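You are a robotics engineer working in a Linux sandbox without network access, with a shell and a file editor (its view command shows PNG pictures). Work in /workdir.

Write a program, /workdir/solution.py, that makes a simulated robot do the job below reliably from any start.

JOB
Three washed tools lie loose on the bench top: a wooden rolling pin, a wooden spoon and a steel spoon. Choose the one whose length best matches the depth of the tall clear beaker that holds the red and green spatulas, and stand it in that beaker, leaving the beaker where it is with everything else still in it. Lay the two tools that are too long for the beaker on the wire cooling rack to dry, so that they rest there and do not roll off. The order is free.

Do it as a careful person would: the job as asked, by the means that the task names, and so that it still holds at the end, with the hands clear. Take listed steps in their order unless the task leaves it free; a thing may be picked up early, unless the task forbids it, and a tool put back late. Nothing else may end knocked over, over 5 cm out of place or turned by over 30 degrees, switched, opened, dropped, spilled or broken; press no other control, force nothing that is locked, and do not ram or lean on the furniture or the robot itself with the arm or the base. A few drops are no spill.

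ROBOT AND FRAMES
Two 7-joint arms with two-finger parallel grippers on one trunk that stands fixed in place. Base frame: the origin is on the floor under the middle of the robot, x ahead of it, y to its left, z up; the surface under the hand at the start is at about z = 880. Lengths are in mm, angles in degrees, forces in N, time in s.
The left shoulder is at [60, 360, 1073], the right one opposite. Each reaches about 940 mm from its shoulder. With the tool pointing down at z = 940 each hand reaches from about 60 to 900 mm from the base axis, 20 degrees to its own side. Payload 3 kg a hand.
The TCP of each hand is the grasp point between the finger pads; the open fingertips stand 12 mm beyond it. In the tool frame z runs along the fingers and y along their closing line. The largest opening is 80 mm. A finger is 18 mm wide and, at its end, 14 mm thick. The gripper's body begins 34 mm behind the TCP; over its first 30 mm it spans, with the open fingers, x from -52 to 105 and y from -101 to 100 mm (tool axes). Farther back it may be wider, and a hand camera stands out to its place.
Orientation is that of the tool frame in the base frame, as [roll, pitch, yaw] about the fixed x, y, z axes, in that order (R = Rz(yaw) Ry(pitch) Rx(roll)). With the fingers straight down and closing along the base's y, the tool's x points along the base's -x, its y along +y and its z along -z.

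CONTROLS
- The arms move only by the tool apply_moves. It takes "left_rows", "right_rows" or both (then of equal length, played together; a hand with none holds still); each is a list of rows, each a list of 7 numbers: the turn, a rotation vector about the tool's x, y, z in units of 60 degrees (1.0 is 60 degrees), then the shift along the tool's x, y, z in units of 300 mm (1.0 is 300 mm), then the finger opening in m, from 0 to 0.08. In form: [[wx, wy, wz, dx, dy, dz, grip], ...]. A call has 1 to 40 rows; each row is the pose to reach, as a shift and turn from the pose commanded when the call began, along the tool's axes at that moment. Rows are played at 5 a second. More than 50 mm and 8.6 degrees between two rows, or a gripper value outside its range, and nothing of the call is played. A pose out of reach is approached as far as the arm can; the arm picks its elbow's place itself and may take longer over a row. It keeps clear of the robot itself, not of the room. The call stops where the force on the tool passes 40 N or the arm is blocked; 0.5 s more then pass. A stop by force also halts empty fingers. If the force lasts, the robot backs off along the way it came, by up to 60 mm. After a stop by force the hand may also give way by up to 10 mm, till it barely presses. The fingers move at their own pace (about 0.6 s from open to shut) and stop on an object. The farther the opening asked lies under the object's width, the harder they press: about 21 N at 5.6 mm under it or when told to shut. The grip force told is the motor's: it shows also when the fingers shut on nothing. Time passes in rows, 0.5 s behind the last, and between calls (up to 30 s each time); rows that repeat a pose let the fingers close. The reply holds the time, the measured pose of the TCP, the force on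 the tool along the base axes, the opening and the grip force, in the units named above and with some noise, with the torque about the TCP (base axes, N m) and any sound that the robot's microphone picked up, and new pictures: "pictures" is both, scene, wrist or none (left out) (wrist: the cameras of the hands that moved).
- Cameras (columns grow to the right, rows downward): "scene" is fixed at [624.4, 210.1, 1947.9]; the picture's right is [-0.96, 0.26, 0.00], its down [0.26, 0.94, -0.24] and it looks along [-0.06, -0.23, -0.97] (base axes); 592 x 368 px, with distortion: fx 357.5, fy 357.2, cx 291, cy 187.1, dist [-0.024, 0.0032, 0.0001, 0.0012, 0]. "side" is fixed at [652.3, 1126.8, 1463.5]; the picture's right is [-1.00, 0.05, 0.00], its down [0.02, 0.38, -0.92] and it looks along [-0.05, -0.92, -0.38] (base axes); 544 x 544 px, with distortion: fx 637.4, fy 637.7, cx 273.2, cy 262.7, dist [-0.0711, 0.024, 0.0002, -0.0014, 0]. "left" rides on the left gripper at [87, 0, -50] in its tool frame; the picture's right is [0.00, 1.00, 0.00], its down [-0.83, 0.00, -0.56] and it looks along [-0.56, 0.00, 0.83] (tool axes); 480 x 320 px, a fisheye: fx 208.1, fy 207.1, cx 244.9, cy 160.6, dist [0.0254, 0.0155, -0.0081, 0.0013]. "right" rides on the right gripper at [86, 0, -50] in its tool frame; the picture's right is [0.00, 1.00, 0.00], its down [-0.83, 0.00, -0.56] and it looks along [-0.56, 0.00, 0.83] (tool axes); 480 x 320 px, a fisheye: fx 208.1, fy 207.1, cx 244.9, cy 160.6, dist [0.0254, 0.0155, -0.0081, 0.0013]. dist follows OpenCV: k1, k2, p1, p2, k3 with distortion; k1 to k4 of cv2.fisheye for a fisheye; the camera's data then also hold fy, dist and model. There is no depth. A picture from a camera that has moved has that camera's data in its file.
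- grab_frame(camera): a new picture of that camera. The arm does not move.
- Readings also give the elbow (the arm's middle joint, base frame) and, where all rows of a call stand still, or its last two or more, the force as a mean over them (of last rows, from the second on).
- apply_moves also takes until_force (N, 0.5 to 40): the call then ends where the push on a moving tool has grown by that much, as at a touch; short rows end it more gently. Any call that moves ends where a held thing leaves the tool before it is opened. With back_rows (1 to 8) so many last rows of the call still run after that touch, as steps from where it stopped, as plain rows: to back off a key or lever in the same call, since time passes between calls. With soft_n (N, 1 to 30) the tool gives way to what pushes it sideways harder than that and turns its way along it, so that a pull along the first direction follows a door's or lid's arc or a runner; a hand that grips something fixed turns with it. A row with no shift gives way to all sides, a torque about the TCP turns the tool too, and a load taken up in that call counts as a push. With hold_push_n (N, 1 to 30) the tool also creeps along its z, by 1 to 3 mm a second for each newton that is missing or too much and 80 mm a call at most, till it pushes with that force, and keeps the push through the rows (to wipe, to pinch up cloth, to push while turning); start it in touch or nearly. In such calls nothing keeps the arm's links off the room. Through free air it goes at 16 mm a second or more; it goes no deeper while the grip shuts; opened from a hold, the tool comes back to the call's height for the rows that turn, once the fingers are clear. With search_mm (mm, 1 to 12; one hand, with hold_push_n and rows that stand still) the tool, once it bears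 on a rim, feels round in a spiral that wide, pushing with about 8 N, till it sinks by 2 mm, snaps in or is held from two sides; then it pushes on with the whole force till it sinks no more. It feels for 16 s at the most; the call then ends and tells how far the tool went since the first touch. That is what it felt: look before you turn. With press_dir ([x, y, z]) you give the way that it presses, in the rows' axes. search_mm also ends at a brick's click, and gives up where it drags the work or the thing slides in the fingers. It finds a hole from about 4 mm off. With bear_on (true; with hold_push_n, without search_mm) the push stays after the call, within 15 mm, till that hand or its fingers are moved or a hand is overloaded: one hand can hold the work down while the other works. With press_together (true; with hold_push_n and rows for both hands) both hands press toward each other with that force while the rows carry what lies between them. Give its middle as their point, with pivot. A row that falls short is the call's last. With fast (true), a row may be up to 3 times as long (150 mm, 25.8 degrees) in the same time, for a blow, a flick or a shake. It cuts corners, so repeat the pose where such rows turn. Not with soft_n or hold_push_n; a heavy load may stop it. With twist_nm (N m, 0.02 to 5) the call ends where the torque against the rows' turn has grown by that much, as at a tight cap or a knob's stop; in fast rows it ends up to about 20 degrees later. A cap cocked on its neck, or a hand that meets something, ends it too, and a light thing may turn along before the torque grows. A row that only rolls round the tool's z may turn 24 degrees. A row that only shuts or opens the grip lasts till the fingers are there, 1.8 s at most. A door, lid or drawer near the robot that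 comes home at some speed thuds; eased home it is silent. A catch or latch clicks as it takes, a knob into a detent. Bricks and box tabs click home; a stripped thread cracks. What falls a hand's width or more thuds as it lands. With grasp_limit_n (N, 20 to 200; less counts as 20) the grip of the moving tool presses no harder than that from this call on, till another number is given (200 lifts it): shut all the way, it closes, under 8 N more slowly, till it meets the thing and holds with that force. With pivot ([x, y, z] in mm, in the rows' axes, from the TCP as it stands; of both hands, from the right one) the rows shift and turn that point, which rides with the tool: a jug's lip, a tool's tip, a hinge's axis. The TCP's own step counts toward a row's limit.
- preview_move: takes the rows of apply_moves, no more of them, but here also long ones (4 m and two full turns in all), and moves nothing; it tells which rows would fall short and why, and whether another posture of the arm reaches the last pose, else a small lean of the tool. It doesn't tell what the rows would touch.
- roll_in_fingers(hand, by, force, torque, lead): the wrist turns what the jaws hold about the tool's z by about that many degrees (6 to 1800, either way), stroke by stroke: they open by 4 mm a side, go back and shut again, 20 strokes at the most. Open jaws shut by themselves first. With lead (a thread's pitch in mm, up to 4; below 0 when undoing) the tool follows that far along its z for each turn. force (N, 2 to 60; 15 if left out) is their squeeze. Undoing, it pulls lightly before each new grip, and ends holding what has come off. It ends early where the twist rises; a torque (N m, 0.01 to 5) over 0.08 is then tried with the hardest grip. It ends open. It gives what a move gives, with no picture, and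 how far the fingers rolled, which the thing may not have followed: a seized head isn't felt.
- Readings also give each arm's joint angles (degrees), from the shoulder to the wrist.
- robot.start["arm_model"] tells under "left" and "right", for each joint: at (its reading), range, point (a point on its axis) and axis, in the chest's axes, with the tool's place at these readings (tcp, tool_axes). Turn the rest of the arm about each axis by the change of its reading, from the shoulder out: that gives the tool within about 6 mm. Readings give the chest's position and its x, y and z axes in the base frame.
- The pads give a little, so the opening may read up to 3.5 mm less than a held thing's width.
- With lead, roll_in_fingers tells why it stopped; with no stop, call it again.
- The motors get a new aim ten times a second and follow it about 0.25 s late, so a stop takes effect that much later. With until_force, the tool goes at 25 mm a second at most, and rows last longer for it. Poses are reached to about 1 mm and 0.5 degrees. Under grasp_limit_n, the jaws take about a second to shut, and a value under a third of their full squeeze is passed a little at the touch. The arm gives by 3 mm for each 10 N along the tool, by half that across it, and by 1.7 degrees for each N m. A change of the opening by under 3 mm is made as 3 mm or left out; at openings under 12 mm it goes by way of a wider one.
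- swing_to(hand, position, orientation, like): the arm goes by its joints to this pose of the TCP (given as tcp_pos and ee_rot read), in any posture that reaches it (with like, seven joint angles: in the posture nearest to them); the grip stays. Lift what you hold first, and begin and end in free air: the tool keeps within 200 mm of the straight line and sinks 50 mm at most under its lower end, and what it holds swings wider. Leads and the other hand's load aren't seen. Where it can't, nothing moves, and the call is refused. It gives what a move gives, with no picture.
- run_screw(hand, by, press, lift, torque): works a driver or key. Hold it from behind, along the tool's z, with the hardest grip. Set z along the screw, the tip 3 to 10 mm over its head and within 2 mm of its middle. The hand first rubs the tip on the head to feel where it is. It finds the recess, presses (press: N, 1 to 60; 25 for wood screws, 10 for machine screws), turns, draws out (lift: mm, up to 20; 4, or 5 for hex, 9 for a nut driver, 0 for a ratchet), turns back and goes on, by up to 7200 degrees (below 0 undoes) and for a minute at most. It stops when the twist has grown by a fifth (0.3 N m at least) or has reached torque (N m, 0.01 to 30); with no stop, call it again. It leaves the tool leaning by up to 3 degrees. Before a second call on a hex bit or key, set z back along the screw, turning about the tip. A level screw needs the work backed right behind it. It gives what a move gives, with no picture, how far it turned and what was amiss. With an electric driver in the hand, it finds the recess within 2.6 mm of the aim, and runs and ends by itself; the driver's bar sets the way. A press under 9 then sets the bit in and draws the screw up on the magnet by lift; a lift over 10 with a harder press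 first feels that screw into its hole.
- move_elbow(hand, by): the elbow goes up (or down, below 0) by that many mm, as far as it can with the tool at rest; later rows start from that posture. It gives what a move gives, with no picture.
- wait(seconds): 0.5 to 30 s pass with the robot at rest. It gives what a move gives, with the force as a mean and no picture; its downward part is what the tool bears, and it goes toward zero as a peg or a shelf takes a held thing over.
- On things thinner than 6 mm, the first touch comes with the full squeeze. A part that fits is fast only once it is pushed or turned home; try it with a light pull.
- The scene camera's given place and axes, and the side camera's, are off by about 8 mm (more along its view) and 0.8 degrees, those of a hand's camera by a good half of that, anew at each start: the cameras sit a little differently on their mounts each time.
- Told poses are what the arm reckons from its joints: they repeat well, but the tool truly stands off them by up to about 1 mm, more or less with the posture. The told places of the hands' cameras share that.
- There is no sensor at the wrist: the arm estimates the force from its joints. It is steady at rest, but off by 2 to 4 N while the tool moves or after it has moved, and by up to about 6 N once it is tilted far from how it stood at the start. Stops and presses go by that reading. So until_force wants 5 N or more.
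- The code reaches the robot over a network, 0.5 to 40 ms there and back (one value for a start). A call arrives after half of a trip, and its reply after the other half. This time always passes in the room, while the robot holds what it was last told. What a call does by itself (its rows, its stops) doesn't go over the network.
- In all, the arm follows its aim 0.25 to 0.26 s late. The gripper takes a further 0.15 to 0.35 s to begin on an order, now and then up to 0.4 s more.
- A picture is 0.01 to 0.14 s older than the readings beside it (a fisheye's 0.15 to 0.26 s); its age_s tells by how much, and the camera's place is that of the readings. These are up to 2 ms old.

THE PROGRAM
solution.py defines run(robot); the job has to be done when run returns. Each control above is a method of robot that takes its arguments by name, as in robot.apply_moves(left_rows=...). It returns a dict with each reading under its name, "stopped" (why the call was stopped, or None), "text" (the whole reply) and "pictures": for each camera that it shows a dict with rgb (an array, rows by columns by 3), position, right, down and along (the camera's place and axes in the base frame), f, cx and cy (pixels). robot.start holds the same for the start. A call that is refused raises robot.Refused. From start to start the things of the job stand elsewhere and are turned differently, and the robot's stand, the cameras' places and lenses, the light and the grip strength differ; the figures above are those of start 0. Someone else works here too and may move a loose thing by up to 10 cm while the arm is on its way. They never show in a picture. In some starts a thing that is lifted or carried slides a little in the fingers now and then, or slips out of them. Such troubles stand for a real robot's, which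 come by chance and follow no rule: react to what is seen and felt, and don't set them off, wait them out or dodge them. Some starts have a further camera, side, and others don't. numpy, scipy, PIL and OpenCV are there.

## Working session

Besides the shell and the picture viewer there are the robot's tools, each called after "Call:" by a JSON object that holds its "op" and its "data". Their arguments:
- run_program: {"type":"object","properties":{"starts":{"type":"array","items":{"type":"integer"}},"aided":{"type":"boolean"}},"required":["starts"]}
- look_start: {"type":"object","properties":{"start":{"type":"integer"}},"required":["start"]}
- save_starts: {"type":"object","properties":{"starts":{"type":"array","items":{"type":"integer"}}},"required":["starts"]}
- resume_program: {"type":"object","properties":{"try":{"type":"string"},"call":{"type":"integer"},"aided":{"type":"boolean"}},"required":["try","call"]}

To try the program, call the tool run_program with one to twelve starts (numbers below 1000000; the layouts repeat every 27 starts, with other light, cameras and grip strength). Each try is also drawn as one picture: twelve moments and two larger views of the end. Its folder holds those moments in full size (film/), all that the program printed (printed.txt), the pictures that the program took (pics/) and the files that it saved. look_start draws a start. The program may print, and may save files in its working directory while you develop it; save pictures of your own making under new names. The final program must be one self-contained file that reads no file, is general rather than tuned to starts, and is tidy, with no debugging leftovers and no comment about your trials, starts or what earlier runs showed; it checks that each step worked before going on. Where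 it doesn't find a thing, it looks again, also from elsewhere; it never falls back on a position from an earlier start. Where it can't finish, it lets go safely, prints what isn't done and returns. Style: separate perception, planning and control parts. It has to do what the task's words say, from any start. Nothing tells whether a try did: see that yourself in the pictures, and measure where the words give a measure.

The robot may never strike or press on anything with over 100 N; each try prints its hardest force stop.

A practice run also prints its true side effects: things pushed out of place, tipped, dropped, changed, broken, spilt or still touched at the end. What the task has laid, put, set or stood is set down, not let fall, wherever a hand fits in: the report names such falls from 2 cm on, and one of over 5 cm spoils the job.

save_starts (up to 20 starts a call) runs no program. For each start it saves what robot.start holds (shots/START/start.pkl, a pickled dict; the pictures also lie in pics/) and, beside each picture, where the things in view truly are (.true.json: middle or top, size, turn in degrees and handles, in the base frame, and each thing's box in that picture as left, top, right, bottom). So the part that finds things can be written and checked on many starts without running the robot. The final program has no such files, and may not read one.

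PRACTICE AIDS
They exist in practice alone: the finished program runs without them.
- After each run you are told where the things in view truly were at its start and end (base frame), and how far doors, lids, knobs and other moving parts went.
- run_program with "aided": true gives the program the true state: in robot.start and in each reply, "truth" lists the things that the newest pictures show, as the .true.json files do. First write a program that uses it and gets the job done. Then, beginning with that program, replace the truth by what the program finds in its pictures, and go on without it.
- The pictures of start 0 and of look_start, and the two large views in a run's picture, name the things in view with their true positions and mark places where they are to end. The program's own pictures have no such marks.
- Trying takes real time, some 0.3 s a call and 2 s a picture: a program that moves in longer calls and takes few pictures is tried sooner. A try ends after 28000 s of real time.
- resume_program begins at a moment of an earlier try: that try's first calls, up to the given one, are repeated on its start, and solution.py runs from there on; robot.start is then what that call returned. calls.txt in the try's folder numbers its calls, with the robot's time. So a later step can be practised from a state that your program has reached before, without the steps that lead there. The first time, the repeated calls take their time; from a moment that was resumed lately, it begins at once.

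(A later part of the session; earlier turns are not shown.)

```bash
cd /workdir && cat src/d_control.py
```

```text
# --------------------------------------------------------------------------------------------
# Control
# --------------------------------------------------------------------------------------------


class Arm:
    """Moves one hand along poses; readings holds the robot's latest reply for both hands."""

    ROWS_PER_CALL, PREVIEW_ROWS = 20, 40

    def __init__(self, robot, side, readings):
        self.robot, self.side, self.readings = robot, side, readings
        self.opening, self.posture = 80.0, None
        self.pose = self._measured(0.0)

    @property
    def at(self):
        return np.array(self.readings[self.side + "_tcp_pos"], dtype=float)

    @property
    def axes(self):
        angles = self.readings[self.side + "_ee_rot"]
        return Rotation.from_euler("xyz", angles, degrees=True).as_matrix()

    @property
    def width(self):
        return float(self.readings[self.side + "_width"])

    @property
    def joints(self):
        return list(self.readings[self.side + "_joint angles"])

    @property
    def holding(self):
        return self.opening == 0 and self.width >= 1.0

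    def check_hold(self):
        if not self.holding:
            raise Setback(f"it slipped out of the {self.side} hand")

    def _measured(self, near_az):
        turn = Rotation.from_matrix(self.axes @ np.diag([-1.0, 1.0, -1.0]))
        az, roll, pitch = turn.as_euler("ZXY", degrees=True)
        return Pose(self.at, near_az + wrap(az - near_az), -pitch, roll)

    def _steps(self, waypoints, step, turn):
        return [pose for a, b in zip((self.pose, *waypoints), waypoints)
                for pose in a.steps_to(b, step, turn)]

    def _rows(self, poses):
        at, axes = self.at, self.axes
        rows = []
        for pose in poses:
            turn = Rotation.from_matrix(axes.T @ pose.axes).as_rotvec(degrees=True)
            shift = axes.T @ (pose.at - at)
            rows.append([float(v) for v in (*turn / 60, *shift / 300, self.opening / 1000)])
        return {self.side + "_rows": rows}

    def _miss(self, pose):
        turn = Rotation.from_matrix(self.axes.T @ pose.axes).magnitude()
        return np.linalg.norm(pose.at - self.at) + 150.0 * turn

    def can_reach(self, *waypoints):
        steps = self._steps(waypoints, 250.0, 45.0)
        try:
            reply = self.robot.preview_move(**self._rows(steps[-self.PREVIEW_ROWS:]))
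        except self.robot.Refused:
            return False
        return "every row is in reach" in reply["text"]

    def try_move(self, *waypoints, step=40.0, turn=7.5, **stops):
        """Follows the waypoints and returns why it stopped short, or None."""
        steps = self._steps(waypoints, step, turn)
        steps.append(steps[-1])
        while steps:
            part, steps = steps[:self.ROWS_PER_CALL], steps[self.ROWS_PER_CALL:]
            self.readings.update(self.robot.apply_moves(**self._rows(part), **stops))
            self.pose = self._measured(min([self.pose] + part, key=self._miss).az)
            if self.readings["stopped"] or self._miss(part[-1]) > 15.0:
                return self.readings["stopped"] or f"the {self.side} hand fell short"
        self.pose = waypoints[-1]
        return None

    def move(self, *waypoints, **options):
        stopped = self.try_move(*waypoints, **options)
        if stopped:
            raise Setback(stopped)

    def feel(self, *waypoints, step=3.0, force=7.0, turn=7.5):
        """Moves gently and returns whether the hand, or what it holds, touched something.

        The force reading jumps when the arm reverses, so a light touch needs a run-up the same way.
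        """
        stopped = self.try_move(*waypoints, step=step, turn=turn, until_force=force)
        if stopped and "force" not in stopped:
            raise Setback(stopped)
        return bool(stopped)

    def swing(self, pose, joints):
        """Goes through free air to a pose, in the posture that is nearest to these joint angles."""
        with warnings.catch_warnings():
            warnings.simplefilter("ignore")  # a level hand has many sets of angles; any will do
            angles = Rotation.from_matrix(pose.axes).as_euler("xyz", degrees=True)
        self.readings.update(self.robot.swing_to(hand=self.side, position=pose.at.tolist(),
                                                 orientation=angles.tolist(), like=joints))
        self.pose = self._measured(pose.az)
        if self.readings["stopped"]:
            raise Setback(self.readings["stopped"])

    def go_home(self, pose):
        """Goes to a pose high in the air, in the posture that the arm first had there."""
        stopped = self.try_move(pose)
        self.posture = self.posture or self.joints
        strayed = np.abs(np.subtract(self.posture, self.joints)).max() > 12.0
        if (stopped or strayed) and self.at[2] > BENCH_Z + 150.0:
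            with contextlib.suppress(self.robot.Refused):
                self.swing(pose, self.posture)

    def grip(self, opening):
        """Sets the opening and waits for the fingers."""
        self.opening = opening
        rows = [[0.0] * 6 + [opening / 1000]] * 4
        self.readings.update(self.robot.apply_moves(**{self.side + "_rows": rows}))


class Job:
    """Does the task tool by tool, and looks at the bench again after every step."""

    ROUNDS, PATIENCE = 30, 9
    RISES = (0.0, 9.0, 0.0, -9.0)

    def __init__(self, robot):
        self.troubles = (Setback, robot.Refused)
        self.scene = Scene()
        self.eyes = Eyes(robot, self.scene)
        readings = dict(robot.start)
        self.arms = {side: Arm(robot, side, readings) for side in SHOULDERS}
        self.left, self.right = self.arms["left"], self.arms["right"]
        self.taken = set()
        self.bench_before, self.beaker_before = [], []
        self.short = self.grasp = None
        self.standing = self.maybe_standing = False
        self.tries, self.empty_grips = Counter(), Counter()
        self.patience = self.PATIENCE

    def run(self):
        """Goes on till all is done, or till many rounds in a row got no tool into a hand."""
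        for _ in range(self.ROUNDS):
            self.patience -= 1
            try:
                if self.left.holding or self.right.holding:
                    raise Setback("a hand is not free yet")
                self.look_round()
                if not self.waiting():
                    return
                self.work_on(self.next_tool())
            except self.troubles as trouble:
                print(f"Setback: {trouble}")
            self.clear_hands()
            if self.patience <= 0:
                return

    def waiting(self):
        """The tools that are not known to be in their places."""
        return [tool for tool in TOOLS
                if not (self.standing if tool is self.short else self.is_on_rack(tool))]

    def is_on_rack(self, tool):
        place = self.scene.tools.get(tool)
        return (place is not None and (tool in self.taken or self.eyes.is_clear(tool))
                and lies_safely(tool, place, self.scene.rack))

    def next_tool(self):
        seen = [tool for tool in self.waiting() if tool in self.scene.tools]
        if not seen:
            raise self.unseen("a tool")
        return min(seen, key=lambda tool: self.tries[tool] // 3 + is_cramped(tool, self.scene))

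    def unseen(self, thing):
        """The setback of a search that found nothing; a few of those end the job."""
        self.patience -= 2
        self.eyes.widen_search()
        return Setback(f"{thing} is nowhere in view")

    def work_on(self, tool):
        grasp = self.pick(tool, purposes_for(tool, tool is self.short, self.scene))
        if grasp.purpose == FOR_HANDOVER:
            self.stand_in_beaker(grasp)
        else:
            self.shift(grasp)

    # Looking

    def look_from(self, arm, pose):
        arm.move(pose)
        return self.eyes.look(arm)

    def look_round(self):
        if not self.scene.trays:
            self.eyes.trays([self.look_from(self.left, pose)
                             for pose in rest_poses(self.scene)[:2]])
        if not self.short:
            self.find_beaker()
            self.short = tool_for(self.scene.beaker)
        if self.maybe_standing:
            self.look_into_beaker()
        self.survey()

    def survey(self):
        """Finds the rack and the tools; a spoon that has slipped away is sought by what changed."""
        wanted = [tool for tool in TOOLS if not (tool is self.short and self.standing)]
        views = self.overlook(wanted)
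        if self.short in self.taken.intersection(wanted) and not self.eyes.is_clear(self.short):
            self.eyes.dropped(self.short, views, self.bench_before)
        else:
            self.bench_before = views

    def overlook(self, wanted):
        """Looks over the bench, from more places while the rack or a tool is not seen clearly."""
        self.scene.tools.clear()
        self.right.opening = 80.0
        first, *others = survey_poses(self.scene)
        self.left.go_home(rest_poses(self.scene)[0])
        self.right.go_home(first)
        views = [self.eyes.look(self.left), self.eyes.look(self.right)]
        for pose in others:
            self.right.try_move(pose)
            views.append(self.eyes.look(self.right))
            if self.eyes.rack(views) and self.eyes.tools(views, wanted):
                return views
        if not self.scene.rack:
            raise self.unseen("the rack")
        self.eyes.tools(views, wanted)
        return views

    def sight_beaker(self):
        """Finds the beaker from afar and measures it from above; returns those pictures."""
        guesses = []
        for pose in rest_poses(self.scene):
            guesses.append(self.eyes.spot_beaker(self.look_from(self.left, pose)))
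            if guesses[-1].score >= self.eyes.CLEAR_BEAKER:
                break
        for guess in sorted(guesses, key=lambda guess: -guess.score):
            views = [self.look_from(self.left, pose) for pose in beaker_views(guess)[:2]]
            if self.eyes.measure_beaker(views, guess):
                return views
        raise self.unseen("the beaker")

    def find_beaker(self):
        views = self.sight_beaker()
        poses = beaker_views(self.scene.beaker)
        self.beaker_before = [(pose, self.look_from(self.left, pose)) for pose in poses[2:]]
        self.left.move(poses[1])
        views += [view for _, view in self.beaker_before]
        self.eyes.measure_beaker(views, self.scene.beaker)

    def look_into_beaker(self):
        """Compares the beaker with how it looked at first, to tell whether the tool is in it."""
        arm, above = self.left, beaker_views(self.scene.beaker)[1]
        arm.opening = 80.0
        arm.move(above)
        self.standing = any(self.eyes.newcomer(before, self.look_from(arm, pose))
                            for pose, before in self.beaker_before)
        self.maybe_standing = False
        arm.move(above)

    # Taking and laying

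    def reachable_grasp(self, tool, purposes):
        """The best grasp in reach, for the first purpose that has one; others after many tries."""
        rise = self.RISES[self.empty_grips[tool] % len(self.RISES)]
        for purpose in purposes:
            arm, layings_of = self.arms[purpose.side], purpose.layings_of
            options = varied(grasp for grasp in grasps(tool, self.scene, purpose, rise)
                             if grasp.room > 0.0)
            if options:
                self.make_room_for(arm)
            worn = self.tries[tool] // 4
            for grasp in options[worn:14] + options[:worn]:
                there = (approach_pose(grasp), grasp.pose)
                if arm.can_reach(*there) and (not layings_of or any(
                        arm.can_reach(*there, goal)
                        for goal in layings_of(grasp, self.scene)[:10])):
                    return grasp
        self.eyes.doubt(tool)
        raise Setback(f"no grasp on the {tool.name} is in reach")

    def aim(self, tool, purposes):
        """Brings the open fingers over a tool, following it if it moves; returns the grasp."""
        moved, slack = math.inf, 15.0
        for attempt in range(6):
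            grasp = self.reachable_grasp(tool, purposes)
            purposes = purposes[purposes.index(grasp.purpose):]
            arm = self.arms[grasp.side]
            arm.opening = grasp.opening
            if (moved > 20.0 or abs(grasp.pose.az - arm.pose.az) > 60.0
                    or level_distance(arm.at, grasp.pose.at) > 200.0):
                moved = self.inspect(arm, grasp)
                continue
            arm.move(hover_pose(grasp), step=30.0)
            moved = self.eyes.track(tool, self.eyes.look(arm), slack)
            if moved < 4.0 + attempt:
                return grasp.following(self.scene.tools[tool])
            arm.move(arm.pose.backed(70.0))
            moved, slack = math.inf, slack + 35.0
        raise Setback(f"the {tool.name} does not keep still")

    def inspect(self, arm, grasp):
        """Looks at a tool from close by and returns how far it is from where it seemed to be."""
        for pose in inspection_poses(grasp):
            way = way_past_beaker(arm.pose, pose, self.scene)
            if not (way and arm.can_reach(*way)):
                continue
            arm.try_move(*way)
            view = self.eyes.look(arm)
            moved = self.eyes.track(grasp.tool, view)
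            if moved < math.inf:
                self.eyes.neighbours(grasp.tool, view)
                return moved
        self.eyes.doubt(grasp.tool)
        raise Setback(f"the {grasp.tool.name} is not where it seemed to be")

    def pick(self, tool, purposes):
        self.tries[tool] += 1
        grasp = self.aim(tool, purposes)
        arm = self.arms[grasp.side]
        arm.move(grasp.pose.backed(tool.top + 16.0), step=20.0)
        if arm.feel(grasp.pose.backed(6.0), step=5.0, force=10.0):
            self.empty_grips[tool] += 1
            raise Setback(f"the fingers met something over the {tool.name}")
        arm.feel(grasp.pose, step=1.5)
        arm.grip(0.0)
        if not (arm.holding and abs(arm.width - grasp.width) < 6.5):
            self.empty_grips[tool] += 1
            arm.grip(grasp.opening)
            raise Setback(f"the fingers did not shut on the {tool.name}")
        self.taken.add(tool)
        self.patience = self.PATIENCE
        self.grasp = replace(grasp, pose=arm.pose)
        return self.grasp

    def carry(self, grasp, goals):
        """Takes the held tool to just above the first goal that is in reach, and returns that."""
        arm = self.arms[grasp.side]
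        for goal in goals[:25]:
            if not arm.can_reach(goal):
                continue
            for route in carry_routes(grasp, arm.pose, goal, self.scene)[:6]:
                if arm.can_reach(*route, goal):
                    self.follow(grasp, route)
                    return goal
        raise Setback(f"no place for the {grasp.tool.name} is in reach")

    def follow(self, grasp, route):
        """Carries the tool along a route; if it sinks in the fingers or drags, it is set down."""
        arm = self.arms[grasp.side]
        width = arm.width
        for pose in route:
            rising = pose.at[2] > arm.at[2] + 1.0 and level_distance(pose.at, arm.at) < 3.0
            dragging = arm.feel(pose, step=12.0, turn=5.0, force=25.0 if rising else 12.0)
            arm.check_hold()
            if dragging or (grasp.tool.wooden and arm.width < width - 1.5):
                arm.feel(arm.pose.moved(-40.0 * UP), step=2.0)
                arm.grip(grasp.release_opening)
                raise Setback(f"the {grasp.tool.name} no longer sat well in the fingers")

    def set_down(self, arm, z, opening):
        """Lowers a hand till what it holds is borne, at about this height, and lets go."""
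        if not (arm.feel(arm.pose.raised_to(z + 5.0), force=14.0)
                or arm.feel(arm.pose.raised_to(z - 14.0), step=2.0)):
            raise Setback("nothing bore the tool where it was to lie")
        arm.move(arm.pose.moved(0.7 * UP))
        arm.grip(opening)

    def shift(self, grasp):
        """Lays the held tool in the best of its layings, or close by for a better grasp."""
        goals = grasp.purpose.layings_of(grasp, self.scene)
        if grasp.leaning and self.tries[grasp.tool] < 6:
            goals = nearby_layings(grasp, self.scene)[:8] + goals
        goal = self.carry(grasp, goals)
        self.set_down(self.arms[grasp.side], goal.at[2], grasp.release_opening)

    # Standing a tool in the beaker

    def stand_in_beaker(self, grasp):
        view = self.look_from(self.left, beaker_views(self.scene.beaker)[1])
        if not self.eyes.beaker_in_place(view):
            self.find_beaker()
        self.withdraw_left()
        self.hand_over(grasp)
        self.lower_into_beaker(grasp.tool)

    def hand_over(self, grasp):
        """Turns the tool upright and passes it to the left hand, which takes its handle's end."""
        left, right = self.left, self.right
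        giver = giving_pose(grasp, self.scene)
        right.move(right.pose.raised_to(BENCH_Z + 90.0), step=15.0)
        right.move(Pose(at_height(giver.at, BENCH_Z + 180.0), giver.az), step=30.0)
        right.swing(giver, GIVING_POSTURE)
        right.move(giver)
        taker = taking_pose(grasp.handle_end(giver))
        left.opening = 44.0
        left.move(taker.backed(130.0).moved(30.0 * UP))
        for _ in range(3):
            view = self.look_from(left, taker.backed(55.0))
            right.check_hold()
            frame = Pose(right.at, 0.0)
            upright = self.eyes.upright(view, grasp.tool, frame, grasp.offset[0], True)
            taker = taking_pose(upright.top) if upright else taker
            left.move(taker.backed(35.0), taker, step=10.0)
            left.grip(0.0)
            if left.holding and left.width < 7.0:
                break
            left.grip(44.0)
        else:
            raise Setback("the left hand did not get hold of the handle")
        right.grip(30.0)
        right.move(giver.backed(40.0), step=10.0)
        right.move(giver.backed(110.0).moved(60.0 * UP))
        left.check_hold()

    def lower_into_beaker(self, tool):
        """Feels the hanging tool down to the beaker's floor, past the spatulas, and lets go."""
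        arm, beaker, hang = self.left, self.scene.beaker, tool.length - HANDOVER_GRIP
        above = beaker_path(beaker, hang)[0]
        self.maybe_standing = True
        arm.move(*way_to_beaker(arm.pose, above, hang, self.scene), step=20.0, turn=5.0)
        for aside in (0.0, 7.0, 14.0, -4.0):
            arm.check_hold()
            frame = replace(arm.pose, tilt=arm.pose.tilt - HANDOVER_TILT)
            upright = self.eyes.upright(self.eyes.look(arm), tool, frame,
                                        HANDOVER_GRIP - tool.length / 2, False)
            lean = (upright.facing, righting_roll(upright, frame.az, hang)) if upright else ()
            first, *way = beaker_path(beaker, hang, *lean, aside=aside)
            arm.move(first, first.moved(-12.0 * UP), step=6.0)
            arm.feel(*way, step=4.0)
            if arm.at[2] < way[-1].at[2] + 15.0:
                arm.check_hold()
                arm.grip(14.0)
                return
            arm.move(*[pose for pose in way[::-1] if pose.at[2] > arm.at[2]], above, step=10.0)
        raise Setback(f"the {tool.name} does not go down in the beaker")

    # Letting go

    def clear_hands(self):
        """Sets down whatever a hand still holds, and takes both hands out of the way."""
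        left, right = self.left, self.right
        steps = [self.withdraw_left, self.put_back, self.withdraw_right]
        if left.holding and right.holding:
            left.grip(44.0)
        elif left.holding and self.grasp.side == "left":
            steps = [self.put_back, self.withdraw_left]
        elif left.holding:
            steps = [self.withdraw_right, self.lay_from_left, self.withdraw_left]
        for step in steps:
            try:
                step()
            except self.troubles as trouble:
                print(f"Setback: {trouble}")

    def make_room_for(self, arm):
        if arm is self.left:
            self.withdraw_right()
        else:
            self.withdraw_left()

    def withdraw_left(self):
        arm, rest = self.left, rest_poses(self.scene)[0]
        if np.linalg.norm(arm.at - rest.at) > 20.0:
            arm.move(arm.pose.backed(60.0).moved(10.0 * UP), step=10.0)
            arm.opening = arm.opening if arm.holding else 80.0
            arm.move(arm.pose.raised_to(max(arm.at[2], BENCH_Z + 300.0)), rest)

    def withdraw_right(self):
        arm = self.right
        if arm.at[2] < BENCH_Z + 150.0:
            arm.move(arm.pose.backed(70.0), step=10.0)
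            arm.move(arm.pose.raised_to(BENCH_Z + 200.0))
        arm.move(parking_pose(self.scene))

    def put_back(self):
        """Lays the tool that was picked up where it was taken or, failing that, where it is."""
        grasp = self.grasp
        if not (grasp and self.arms[grasp.side].holding):
            return
        arm = self.arms[grasp.side]
        with contextlib.suppress(Setback):
            arm.move(replace(arm.pose, tilt=grasp.level_tilt))
            self.carry(grasp, [grasp.pose])
        self.set_down(arm, grasp.pose.at[2], grasp.release_opening)

    def lay_from_left(self):
        """Lays the tool that hangs from the left hand on the open bench."""
        arm = self.left
        arm.move(arm.pose.raised_to(max(arm.at[2], BENCH_Z + 370.0)), step=15.0)
        for pose in left_layings(self.short, self.scene):
            way = (replace(pose, tilt=HANDOVER_TILT).raised_to(BENCH_Z + 370.0),
                   pose.moved(200.0 * UP), pose.moved(115.0 * UP))
            if arm.can_reach(*way, pose):
                arm.move(*way, step=25.0)
                self.maybe_standing = False
                self.set_down(arm, pose.at[2], 30.0)
                return


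def run(robot):
    job = Job(robot)
    job.run()
    for tool in job.waiting():
        print(f"Not done: the {tool.name} is not known to be in its place.")
```

```bash
cd /workdir && cat src/c_plan.py
```

```text
# --------------------------------------------------------------------------------------------
# Planning
# --------------------------------------------------------------------------------------------

SAFE_GAP = 7.0
HANDOVER_GRIP = 19.0
HANDOVER_TILT = 52.0
BEAKER_TILT = 57.0
CARRYING_LEAN = 16.0
WRIST_RANGE = 150.0
COMFORTABLE_REACH = 760.0
GIVING_POSTURE = [12.0, 12.0, 0.0, 124.0, 95.0, 76.0, -135.0]  # elbow up, away from the oven


def tool_for(beaker):
    """The tool whose length best matches the beaker's depth."""
    return min(TOOLS, key=lambda tool: abs(tool.length - beaker.depth))


def lies_safely(tool, place, rack):
    """Whether the tool lies on the rack, well away from the edges that it could roll off."""
    half, margin = (130.0, 55.0) if tool is ROLLING_PIN else (tool.length / 2, 25.0)
    ends = rack.local([place.point(-half), place.point(half)])[:, :2]
    limits = np.array(RACK_SIZE) / 2
    return bool((np.abs(ends) < limits - 12.0).all()
                and (np.abs(ends.mean(axis=0)) < limits - margin).all())


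def rest_poses(scene):
    """Poses of the left hand above the trays, from which it overlooks its side of the bench."""
    return [Pose(np.array([560.0, scene.left_edge + aside, 1270.0]), 0.0, 10.0)
            for aside in (210.0, 330.0, 110.0)]


def parking_pose(scene):
    """The right hand waits high over its own side of the bench."""
    return Pose(np.array([450.0, scene.left_edge - 380.0, 1220.0]), 0.0, -10.0)


def survey_poses(scene):
    """Poses of the right hand that overlook the open bench: two for all of it, then closer ones."""
    return [Pose(np.array([x, scene.left_edge - aside, z]), 0.0, tilt)
            for x, aside, z, tilt in ((335, 290, 1260, -4), (680, 290, 1230, 2),
                                      (520, 300, 1170, -8), (340, 440, 1180, -6),
                                      (330, 140, 1170, -6), (680, 440, 1160, -4),
                                      (660, 130, 1160, -4))]


def finger_points(pose, opening):
    half = opening / 2
    points = [(x, side * y, z) for side in (-1, 1) for x in (-9, 0, 9)
              for y, z in ((half, FINGERTIP), (half + 14, FINGERTIP), (half + 26, -20))]
    return np.array(points) @ pose.axes.T + pose.at


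def body_points(pose):
    """Points on the underside of the gripper's body and of its camera."""
    body = [(x, y, -34) for x in (-32, 0, 32) for y in np.linspace(-101, 101, 11)]
    camera = [(x, y, -38) for x in (-52, 55, 80, 105) for y in (-30, 0, 30)]
    return np.array(body + camera) @ pose.axes.T + pose.at


def hand_points(pose, opening):
    return np.concatenate([finger_points(pose, opening), body_points(pose)])


def column_points(pose, opening):
    """Points of the hand and of the space behind it, which its approach and its wrist take up."""
    points = hand_points(pose, opening)
    return np.concatenate([points - back * pose.axes[:, 2] for back in (0.0, 120.0, 240.0)])


def clearance(points, blocks):
    return min((block.distance(points).min() for block in blocks), default=math.inf)


def strain(pose, side):
    """How far a wrist is outside the ring round its shoulder in which it moves freely."""
    reach = level_distance(pose.backed(240.0).at, SHOULDERS[side])
    return max(335.0 - reach, reach - 770.0, 0.0)


def in_left_reach(pose):
    """Whether the left arm reaches a pose with its elbow still somewhat bent."""
    x, y, z = (pose.backed(207.0).at - LEFT_SHOULDER) @ pose.axes
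    return math.hypot(math.hypot(x, y) - 88.0, z) < 703.0


def within_left_reach(pose, pivot):
    """The pose, turned about the upright through a pivot just as far as the left arm needs."""
    poses = [replace(pose, at=Place(pivot, turn).world(pose.at - pivot), az=pose.az + turn)
             for turn in np.linspace(0.0, bearing(pivot - LEFT_SHOULDER) - pose.az, 21)]
    return next(filter(in_left_reach, poses), poses[-1])


def wrist_turns(yaw, period, at, side):
    """A hand's headings along yaw at this place, the most relaxed for its wrist first."""
    relaxed = bearing(at - SHOULDERS[side]) + 45.0
    first = relaxed + wrap(yaw - relaxed, period)
    second = first - math.copysign(period, first - relaxed)
    return [az for az in (first, second) if abs(az - relaxed) < WRIST_RANGE]


def cheapest_first(options):
    return [option for _, option in sorted(options, key=lambda pair: pair[0])]


@dataclass(frozen=True)
class Purpose:
    """Which hand takes a tool, and what plans where it is laid; that is None for a handover."""
    side: str
    layings_of: object


@dataclass(frozen=True, eq=False)
class Grasp:
    """A hand's pose on a tool that lies at a place, and the room that the hand has."""
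    purpose: Purpose
    tool: Tool
    place: Place
    pose: Pose
    opening: float
    room: float

    @property
    def side(self):
        return self.purpose.side

    @property
    def offset(self):
        return self.place.local(self.pose.at)

    @property
    def width(self):
        """The tool's width between the fingers."""
        return 2 * float(self.tool.section(self.offset[0])[0])

    @property
    def reversed(self):
        """Whether the tool's bowl is on the camera's side of the fingers."""
        return abs(wrap(self.place.yaw - self.pose.az)) > 90.0

    @property
    def level_tilt(self):
        """The hand's tilt at which the tool is level."""
        return self.pose.tilt + (self.place.pitch if self.reversed else -self.place.pitch)

    @property
    def leaning(self):
        """Whether the fingers lean so far on the pin that a slip would send it rolling."""
        return self.tool is ROLLING_PIN and abs(self.pose.roll) > 10.0

    @property
    def release_opening(self):
        return min(self.opening, self.width + 15.0)

    def following(self, place):
        """The same grasp on the tool after a small shift across it."""
        place = replace(place, at=at_height(place.point(place.local(self.place.at)[0]),
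                                            self.place.at[2]), pitch=self.place.pitch)
        pose = replace(self.pose, at=place.world(self.offset),
                       az=self.pose.az + wrap(place.yaw - self.place.yaw))
        return replace(self, place=place, pose=pose)

    def handle_end(self, pose):
        """Where the end of the tool's handle is, with the hand at a pose."""
        end = self.place.point(-self.tool.length / 2, up=self.tool.profile[0][2])
        return pose.at + pose.axes @ self.pose.axes.T @ (end - self.pose.at)

    def laying(self, at, az, roll):
        """The hand's pose that lays the tool level with its middle at a point."""
        return Pose(Place(at, az + 180.0 * self.reversed).world(self.offset), az, self.level_tilt,
                    roll)

    def underside(self, pose):
        """Points under the level tool, with the hand at a pose."""
        return Place(pose.at, pose.az + 180.0 * self.reversed).world(self.tool.underside
                                                                     - self.offset)


def grasps(tool, scene, purpose, rise=0.0):
    """The ways to take a tool for a purpose, the best first.

    The fingers reach as deep as what lies under them allows, less rise. For a handover they hold
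    the spoon's neck, with its bowl on the camera's side.
    """
    place, bearers, handover = scene.tools[tool], scene.bearers, purpose.layings_of is None
    blocks = scene.obstacles(but=tool) + bearers
    blocks = [block for block in blocks if block.distance(at_height(place.at, 0.0)) < 300.0]
    own = tool.blocks(place)
    places = tool.grip_places[:2] if handover else tool.grip_places
    turns = wrist_turns(place.yaw + 180.0, 360.0 if handover else 180.0, place.at, purpose.side)
    tilts, rolls = (0.0, -10.0, -20.0, 10.0), (0.0,)
    if tool is ROLLING_PIN:
        tilts, rolls = (0.0,), (0.0, 8.0, -8.0, 15.0, -15.0, 22.0, -22.0)
    elif not handover:
        tilts, rolls = (*tilts, 20.0), (0.0, 8.0, -8.0, 15.0, -15.0)
    options = []
    for (i, along), (j, az), tilt, roll, narrowing in itertools.product(
            enumerate(places), enumerate(turns), tilts, rolls, (0.0, 11.0)):
        half, height = tool.section(along)
        opening = min(2 * float(half) + 29.0, 80.0) - narrowing
        pitch = place.pitch * math.cos(math.radians(az - place.yaw))
        spot = place.point(along, up=height + rise)
        pose = Pose(spot, az, tilt + pitch, roll).backed(-1.0)
        fingers = finger_points(pose, opening)
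        floor = ground(fingers, bearers, 3.0)
        short = max((floor + 1.5 - fingers[:, 2]).max() / -pose.axes[2, 2], 0.0)
        if short > 13.0:
            continue
        pose = pose.backed(short)
        if clearance(body_points(pose), own) < 3.0:
            continue
        points = column_points(pose, opening)
        room = min(clearance(points, [block for block in blocks if block.top > floor.max()]),
                   body_points(pose)[:, 2].min() - floor.max())
        cost = (i + j + abs(roll) / 5 + abs(tilt) / 6 + narrowing / 6 + short / 2
                + strain(pose, purpose.side) / 4 + 5 * max(0.0, SAFE_GAP - room))
        options.append((cost, Grasp(purpose, tool, place, pose, opening, room)))
    return cheapest_first(options)


def varied(options):
    """The grasps without those that are much like a better one."""
    kinds = {}
    for grasp in options:
        pose = grasp.pose
        kinds.setdefault((round(pose.az), round(pose.tilt / 10), round(pose.roll / 15)), grasp)
    return list(kinds.values())


def is_cramped(tool, scene):
    """Whether the hand has little room at the tool, so that another had better go first."""
    options = grasps(tool, scene, TO_RACK)
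    return not options or options[0].room < SAFE_GAP or options[0].leaning


def approach_pose(grasp):
    return grasp.pose.backed(150.0 if grasp.tool.wooden else 120.0)


def inspection_poses(grasp):
    """Poses above a grasp from which the hand's camera has the tool before it, the best first."""
    pose, spare = grasp.pose, grasp.tool.length / 2 - 150.0
    above = at_height(pose.at, approach_pose(grasp).at[2])
    return [Pose(above - max(spare + back, 0.0) * heading(pose.az), pose.az, tilt)
            for back, tilt in ((-20.0, -12.0), (40.0, 0.0))] + [approach_pose(grasp)]


def way_past_beaker(start, goal, scene):
    """A way for an empty hand that keeps clear of the beaker; empty if there is none."""
    for way in ([goal], [goal.moved((-160.0, -40.0, 70.0)), goal]):
        poses = [pose for a, b in zip([start] + way, way) for pose in a.steps_to(b, 30.0, 15.0)]
        points = np.array([column_points(pose, 60.0) for pose in poses])
        if clearance(points, [scene.beaker.block]) > 0.0:
            return way
    return []


def hover_pose(grasp):
    """The last pose before the fingers go down; the end of the tool's body is still in view."""
    back = 50.0 if grasp.tool is ROLLING_PIN else 0.0
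    pose = grasp.pose.backed(grasp.tool.top + 24.0)
    return replace(pose, at=pose.at - back * heading(pose.az), tilt=pose.tilt - back / 8)


def layings(grasp, spots, scene):
    """The hand's poses that lay its tool on spots, given as (cost, middle, yaw, period)."""
    blocks = scene.obstacles(but=grasp.tool)
    rolls = (0.0, 7.0, -7.0, 14.0, -14.0, 20.0, -20.0)
    options = []
    for cost, middle, yaw, period in spots:
        for k, az in enumerate(wrist_turns(yaw, period, middle, grasp.side)):
            gap = clearance(grasp.underside(grasp.laying(middle, az, 0.0)) * (1, 1, 0), blocks)
            for roll in rolls if gap > 6.0 else ():
                pose = grasp.laying(middle, az, roll)
                points = hand_points(pose, grasp.release_opening)
                depth = middle[2] - points[:, 2].min()
                room = clearance(points, blocks)
                if room > 3.0 and depth < 1.0:
                    turns = abs(az - grasp.pose.az) / 90 + abs(roll - grasp.pose.roll) / 14
                    options.append((cost + turns + k / 2 + abs(roll) / 14
                                    + strain(pose, grasp.side) / 6
                                    + max(0.0, 14.0 - room) + max(0.0, 25.0 - gap) / 2, pose))
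    return cheapest_first(options)


def rack_layings(grasp, scene):
    """The pin goes down the rack's middle, far from its edges, and the spoon beside it."""
    rack = scene.rack
    near = math.copysign(1.0, heading(rack.yaw + 90) @ (RIGHT_SHOULDER - rack.at))
    if grasp.tool is ROLLING_PIN:
        lanes, shifts = (-12, 5, -30, 22, -48, 40), (0, -20, 20, -40, 40)
    else:
        lanes, shifts = (78, 90, 62, -78, -90, -62, 30, -30), (0, -22, 22)
    spots = [(2 * i + j, rack.point(shift, near * lane, RACK_HEIGHT), rack.yaw, 180.0)
             for (i, lane), (j, shift) in itertools.product(enumerate(lanes), enumerate(shifts))]
    return layings(grasp, spots, scene)


def free_spots(scene, but):
    """Points of the open bench, each with the room round it, the roomiest first."""
    spots = np.array([(x, scene.left_edge - aside, 0.0)
                      for x in range(360, 641, 40) for aside in range(120, 441, 40)])
    blocks = scene.obstacles(but) + scene.bearers
    gaps = np.min([block.distance(spots) for block in blocks], axis=0)
    return [(at_height(spots[k], BENCH_Z), gaps[k]) for k in np.argsort(-gaps)]


def bench_layings(grasp, scene):
    """Poses that lay a spoon on the open bench, so that it can be taken for a handover next."""
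    return layings(grasp, [(k / 2, spot, bearing(spot - RIGHT_SHOULDER) + 45.0 + turn
                            + 180.0 * (not grasp.reversed), 360.0)
                           for k, (spot, _) in enumerate(free_spots(scene, grasp.tool)[:3])
                           for turn in (0.0, 45.0, -45.0, 80.0, -80.0)], scene)


TO_RACK, FOR_HANDOVER = Purpose("right", rack_layings), Purpose("right", None)


def purposes_for(tool, fits_beaker, scene):
    """A spoon that cannot be taken for a handover is first moved, by the nearer hand if it can."""
    if not fits_beaker:
        return [TO_RACK]
    left, right = (level_distance(scene.tools[tool].at, SHOULDERS[s]) for s in ("left", "right"))
    sides = ["left", "right"] if right > max(left, COMFORTABLE_REACH) else ["right", "left"]
    return [FOR_HANDOVER] + [Purpose(side, bench_layings) for side in sides]


def nearby_layings(grasp, scene):
    """Poses that draw a tool to a spot close by, at which upright fingers can take it anew."""
    blocks, options = scene.obstacles(but=grasp.tool) + scene.bearers, []
    for spot, _ in free_spots(scene, grasp.tool):
        pose = grasp.laying(spot, grasp.pose.az, 0.0)
        way = np.array([grasp.underside(step) for step in grasp.pose.steps_to(pose, 15.0, 5.0)])
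        gaps = np.min([block.distance(way * (1, 1, 0)) for block in blocks], axis=(0, 2))
        if (gaps[-1] > 25.0 and not strain(pose, grasp.side)
                and clearance(hand_points(pose, 80.0), blocks) > 2 * SAFE_GAP):
            options.append((len(way) + 10.0 * (gaps < 22.0).sum(), pose))
    return cheapest_first(options)


def left_layings(tool, scene):
    """Poses of the left hand that lay the tool that hangs from it on the open bench.

    On the way down its tip meets the bench first, and it turns level between the fingers.
    """
    blocks, options = scene.obstacles(but=tool) + scene.bearers, []
    for (spot, _), az in itertools.product(free_spots(scene, tool), (0.0, -40.0, 40.0, -80.0)):
        place = Place(spot, az + 180.0)
        pose = Pose(place.point(HANDOVER_GRIP - tool.length / 2, up=16.0), az, -8.0)
        room = clearance(place.world(tool.underside), blocks)
        if (clearance(hand_points(pose, 30.0), blocks) > SAFE_GAP
                and in_left_reach(pose.raised_to(BENCH_Z + 310.0))):
            options.append((-room, pose))
    return cheapest_first(options)


def carry_routes(grasp, start, goal, scene):
    """Ways for a level tool from the start to just above the goal, the best first.

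    They keep the tool close over whatever is under it, so that it cannot fall far, and turn it
    where its ends stay over the bench.
    """
    blocks = scene.obstacles(but=grasp.tool) + scene.bearers
    known = np.concatenate([grasp.underside(start), grasp.underside(goal),
                            scene.bearers[0].corners])[:, :2]
    low = np.minimum(known.min(axis=0), (220.0, scene.left_edge - 520.0)) - 10.0
    far = known[:, 0].max() + 10.0
    start = replace(start, tilt=grasp.level_tilt)
    vias = [start.at] + [np.array([x, scene.left_edge - aside, start.at[2]])
                         for x in (440.0, 530.0, 620.0) for aside in (220.0, 310.0, 400.0)]
    options = []
    for via, on_the_spot in itertools.product(vias, (False, True)):
        corners = [start, replace(start, at=via)] + [replace(goal, at=via)] * on_the_spot + [goal]
        legs = [[a] + a.steps_to(b, 15.0, 5.0) for a, b in zip(corners, corners[1:])]
        route, cost = [], 0.0
        for leg in legs:
            points = np.array([np.concatenate([grasp.underside(pose), body_points(pose)])
                               for pose in leg])
            floor = ground(points, blocks, 22.0)
            lifts = (floor + np.where(floor > BENCH_Z, 14.0, 5.0) - points[..., 2]).max(axis=1)
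            heights = lifts + [pose.at[2] for pose in leg]
            route += staircase(leg, heights)
            outside = np.maximum((low - points[..., :2]).max(axis=(1, 2)),
                                 points[..., 0].max(axis=1) - far).clip(0.0)
            drops = (heights - grasp.offset[2] - BENCH_Z) / 20
            strains = [strain(pose, grasp.side) / 20 for pose in leg]
            cost += (1.0 + drops ** 2 + outside + strains)[1:].sum()
        options.append((cost, distinct(route)))
    return cheapest_first(options)


def staircase(poses, heights):
    """The corners of a way along poses that is level or upright, and never under their heights."""
    corners, level = [], -math.inf
    for a, b, need in zip(poses, poses[1:], np.maximum(heights[:-1], heights[1:])):
        if level - 12.0 < need <= level + 2.0:
            corners.pop()
        else:
            level = need
            corners.append(a.raised_to(level))
        corners.append(b.raised_to(level))
    return corners


def distinct(poses):
    kept = poses[:1]
    for pose in poses[1:]:
        if len(kept[-1].steps_to(pose, 2.0, 1.0)) > 1:
            kept.append(pose)
    return kept


def giving_pose(grasp, scene):
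    """The right hand holds the spoon upright over the open bench, its handle up."""
    at = np.array([520.0, scene.left_edge - 240.0, BENCH_Z + 200.0])
    return Pose(at, 90.0, 90.0 + grasp.level_tilt)


def taking_pose(top):
    """The left hand's fingers lie on the flat sides of a handle that ends at top."""
    return Pose(top - HANDOVER_GRIP * UP, 0.0, HANDOVER_TILT)


def beaker_views(beaker):
    """Poses of the left hand that show the rim and both spatulas: two high and two low ones."""
    def pose(turn, back, up, tilt):
        at = beaker.rim - back * heading(beaker.az + turn) + up * UP
        return within_left_reach(Pose(at, beaker.az + turn, tilt), beaker.rim)

    return [pose(-32, 170, 150, 45), pose(0, 140, 165, 42), pose(0, 125, 50, 55),
            pose(-25, 120, 45, 57)]


def way_views(scene):
    """Poses of the left hand that show what lies under its way from the handover to the beaker."""
    x, y = scene.beaker.rim[0], scene.left_edge
    return [Pose(np.array([x - back, y + aside, BENCH_Z + 230.0]), az, tilt)
            for back, aside, az, tilt in ((310.0, -10.0, -20.0, -10.0), (210.0, 30.0, -10.0, 0.0),
                                          (230.0, 170.0, -35.0, -5.0))]


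def way_to_beaker(start, goal, hang, scene):
    """Poses of the left hand that take a spoon, whose tip is hang below the TCP, to the goal.

    The tip goes ahead, low over the trays' corner. Should the spoon slip, it falls backward, with
    its handle toward the open bench and not among the food.
    """
    def leaning(tip, az):
        at = tip - hang * Pose(tip, az, CARRYING_LEAN).axes[:, 2]
        return within_left_reach(Pose(at, az, HANDOVER_TILT + CARRYING_LEAN), tip)

    if not scene.trays:
        return [start.raised_to(goal.at[2]), goal]
    corner, low = scene.trays[0].corners[2], BENCH_Z + 85.0
    rim = at_height(corner + (-60.0, 0.0, 0.0), low)
    return [leaning((rim + at_height(start.at, low)) / 2, 28.0), leaning(rim, 55.0),
            leaning(at_height(corner + (-15.0, 45.0, 0.0), goal.at[2] - hang), 55.0), goal]


def beaker_path(beaker, hang, facing=-1, roll=0.0, aside=0.0):
    """Poses of the left hand that lower a spoon, whose tip is hang below the TCP, into the beaker.

    The spoon goes down beside the middle, where the scraper stands, with its back to that. The
    hand stays on the robot's side, so that its body passes the spatulas' handles and the rim.
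    """
    def pose(back, beside, z, tilt):
        at = Place(at_height(beaker.rim, z), beaker.az).point(-back, facing * beside)
        lead = hang * math.sin(math.radians(BEAKER_TILT + tilt - HANDOVER_TILT))
        return within_left_reach(Pose(at, beaker.az, BEAKER_TILT + tilt, roll),
                                 at + lead * heading(beaker.az))

    rim_z = beaker.rim[2]
    return (pose(44.0, 10.0 + aside, rim_z + hang + 28.0, 6.0),
            pose(36.0, 10.0 + aside, rim_z + hang - 42.0, 3.0),
            pose(25.0, 7.0 + aside / 2, rim_z + 58.0, 0.0),
            pose(23.0, 3.5, max(beaker.floor_z + hang + 1.0, rim_z + 4.0), 0.0))


def righting_roll(upright, az, hang):
    """The left hand's roll that gives a hanging spoon's tip its usual place beside the handle."""
    aside = (upright.tip - upright.top) @ heading(az + 90)
    return float(np.clip(math.degrees((12.0 * upright.facing - aside) / hang), -6.0, 6.0))
```

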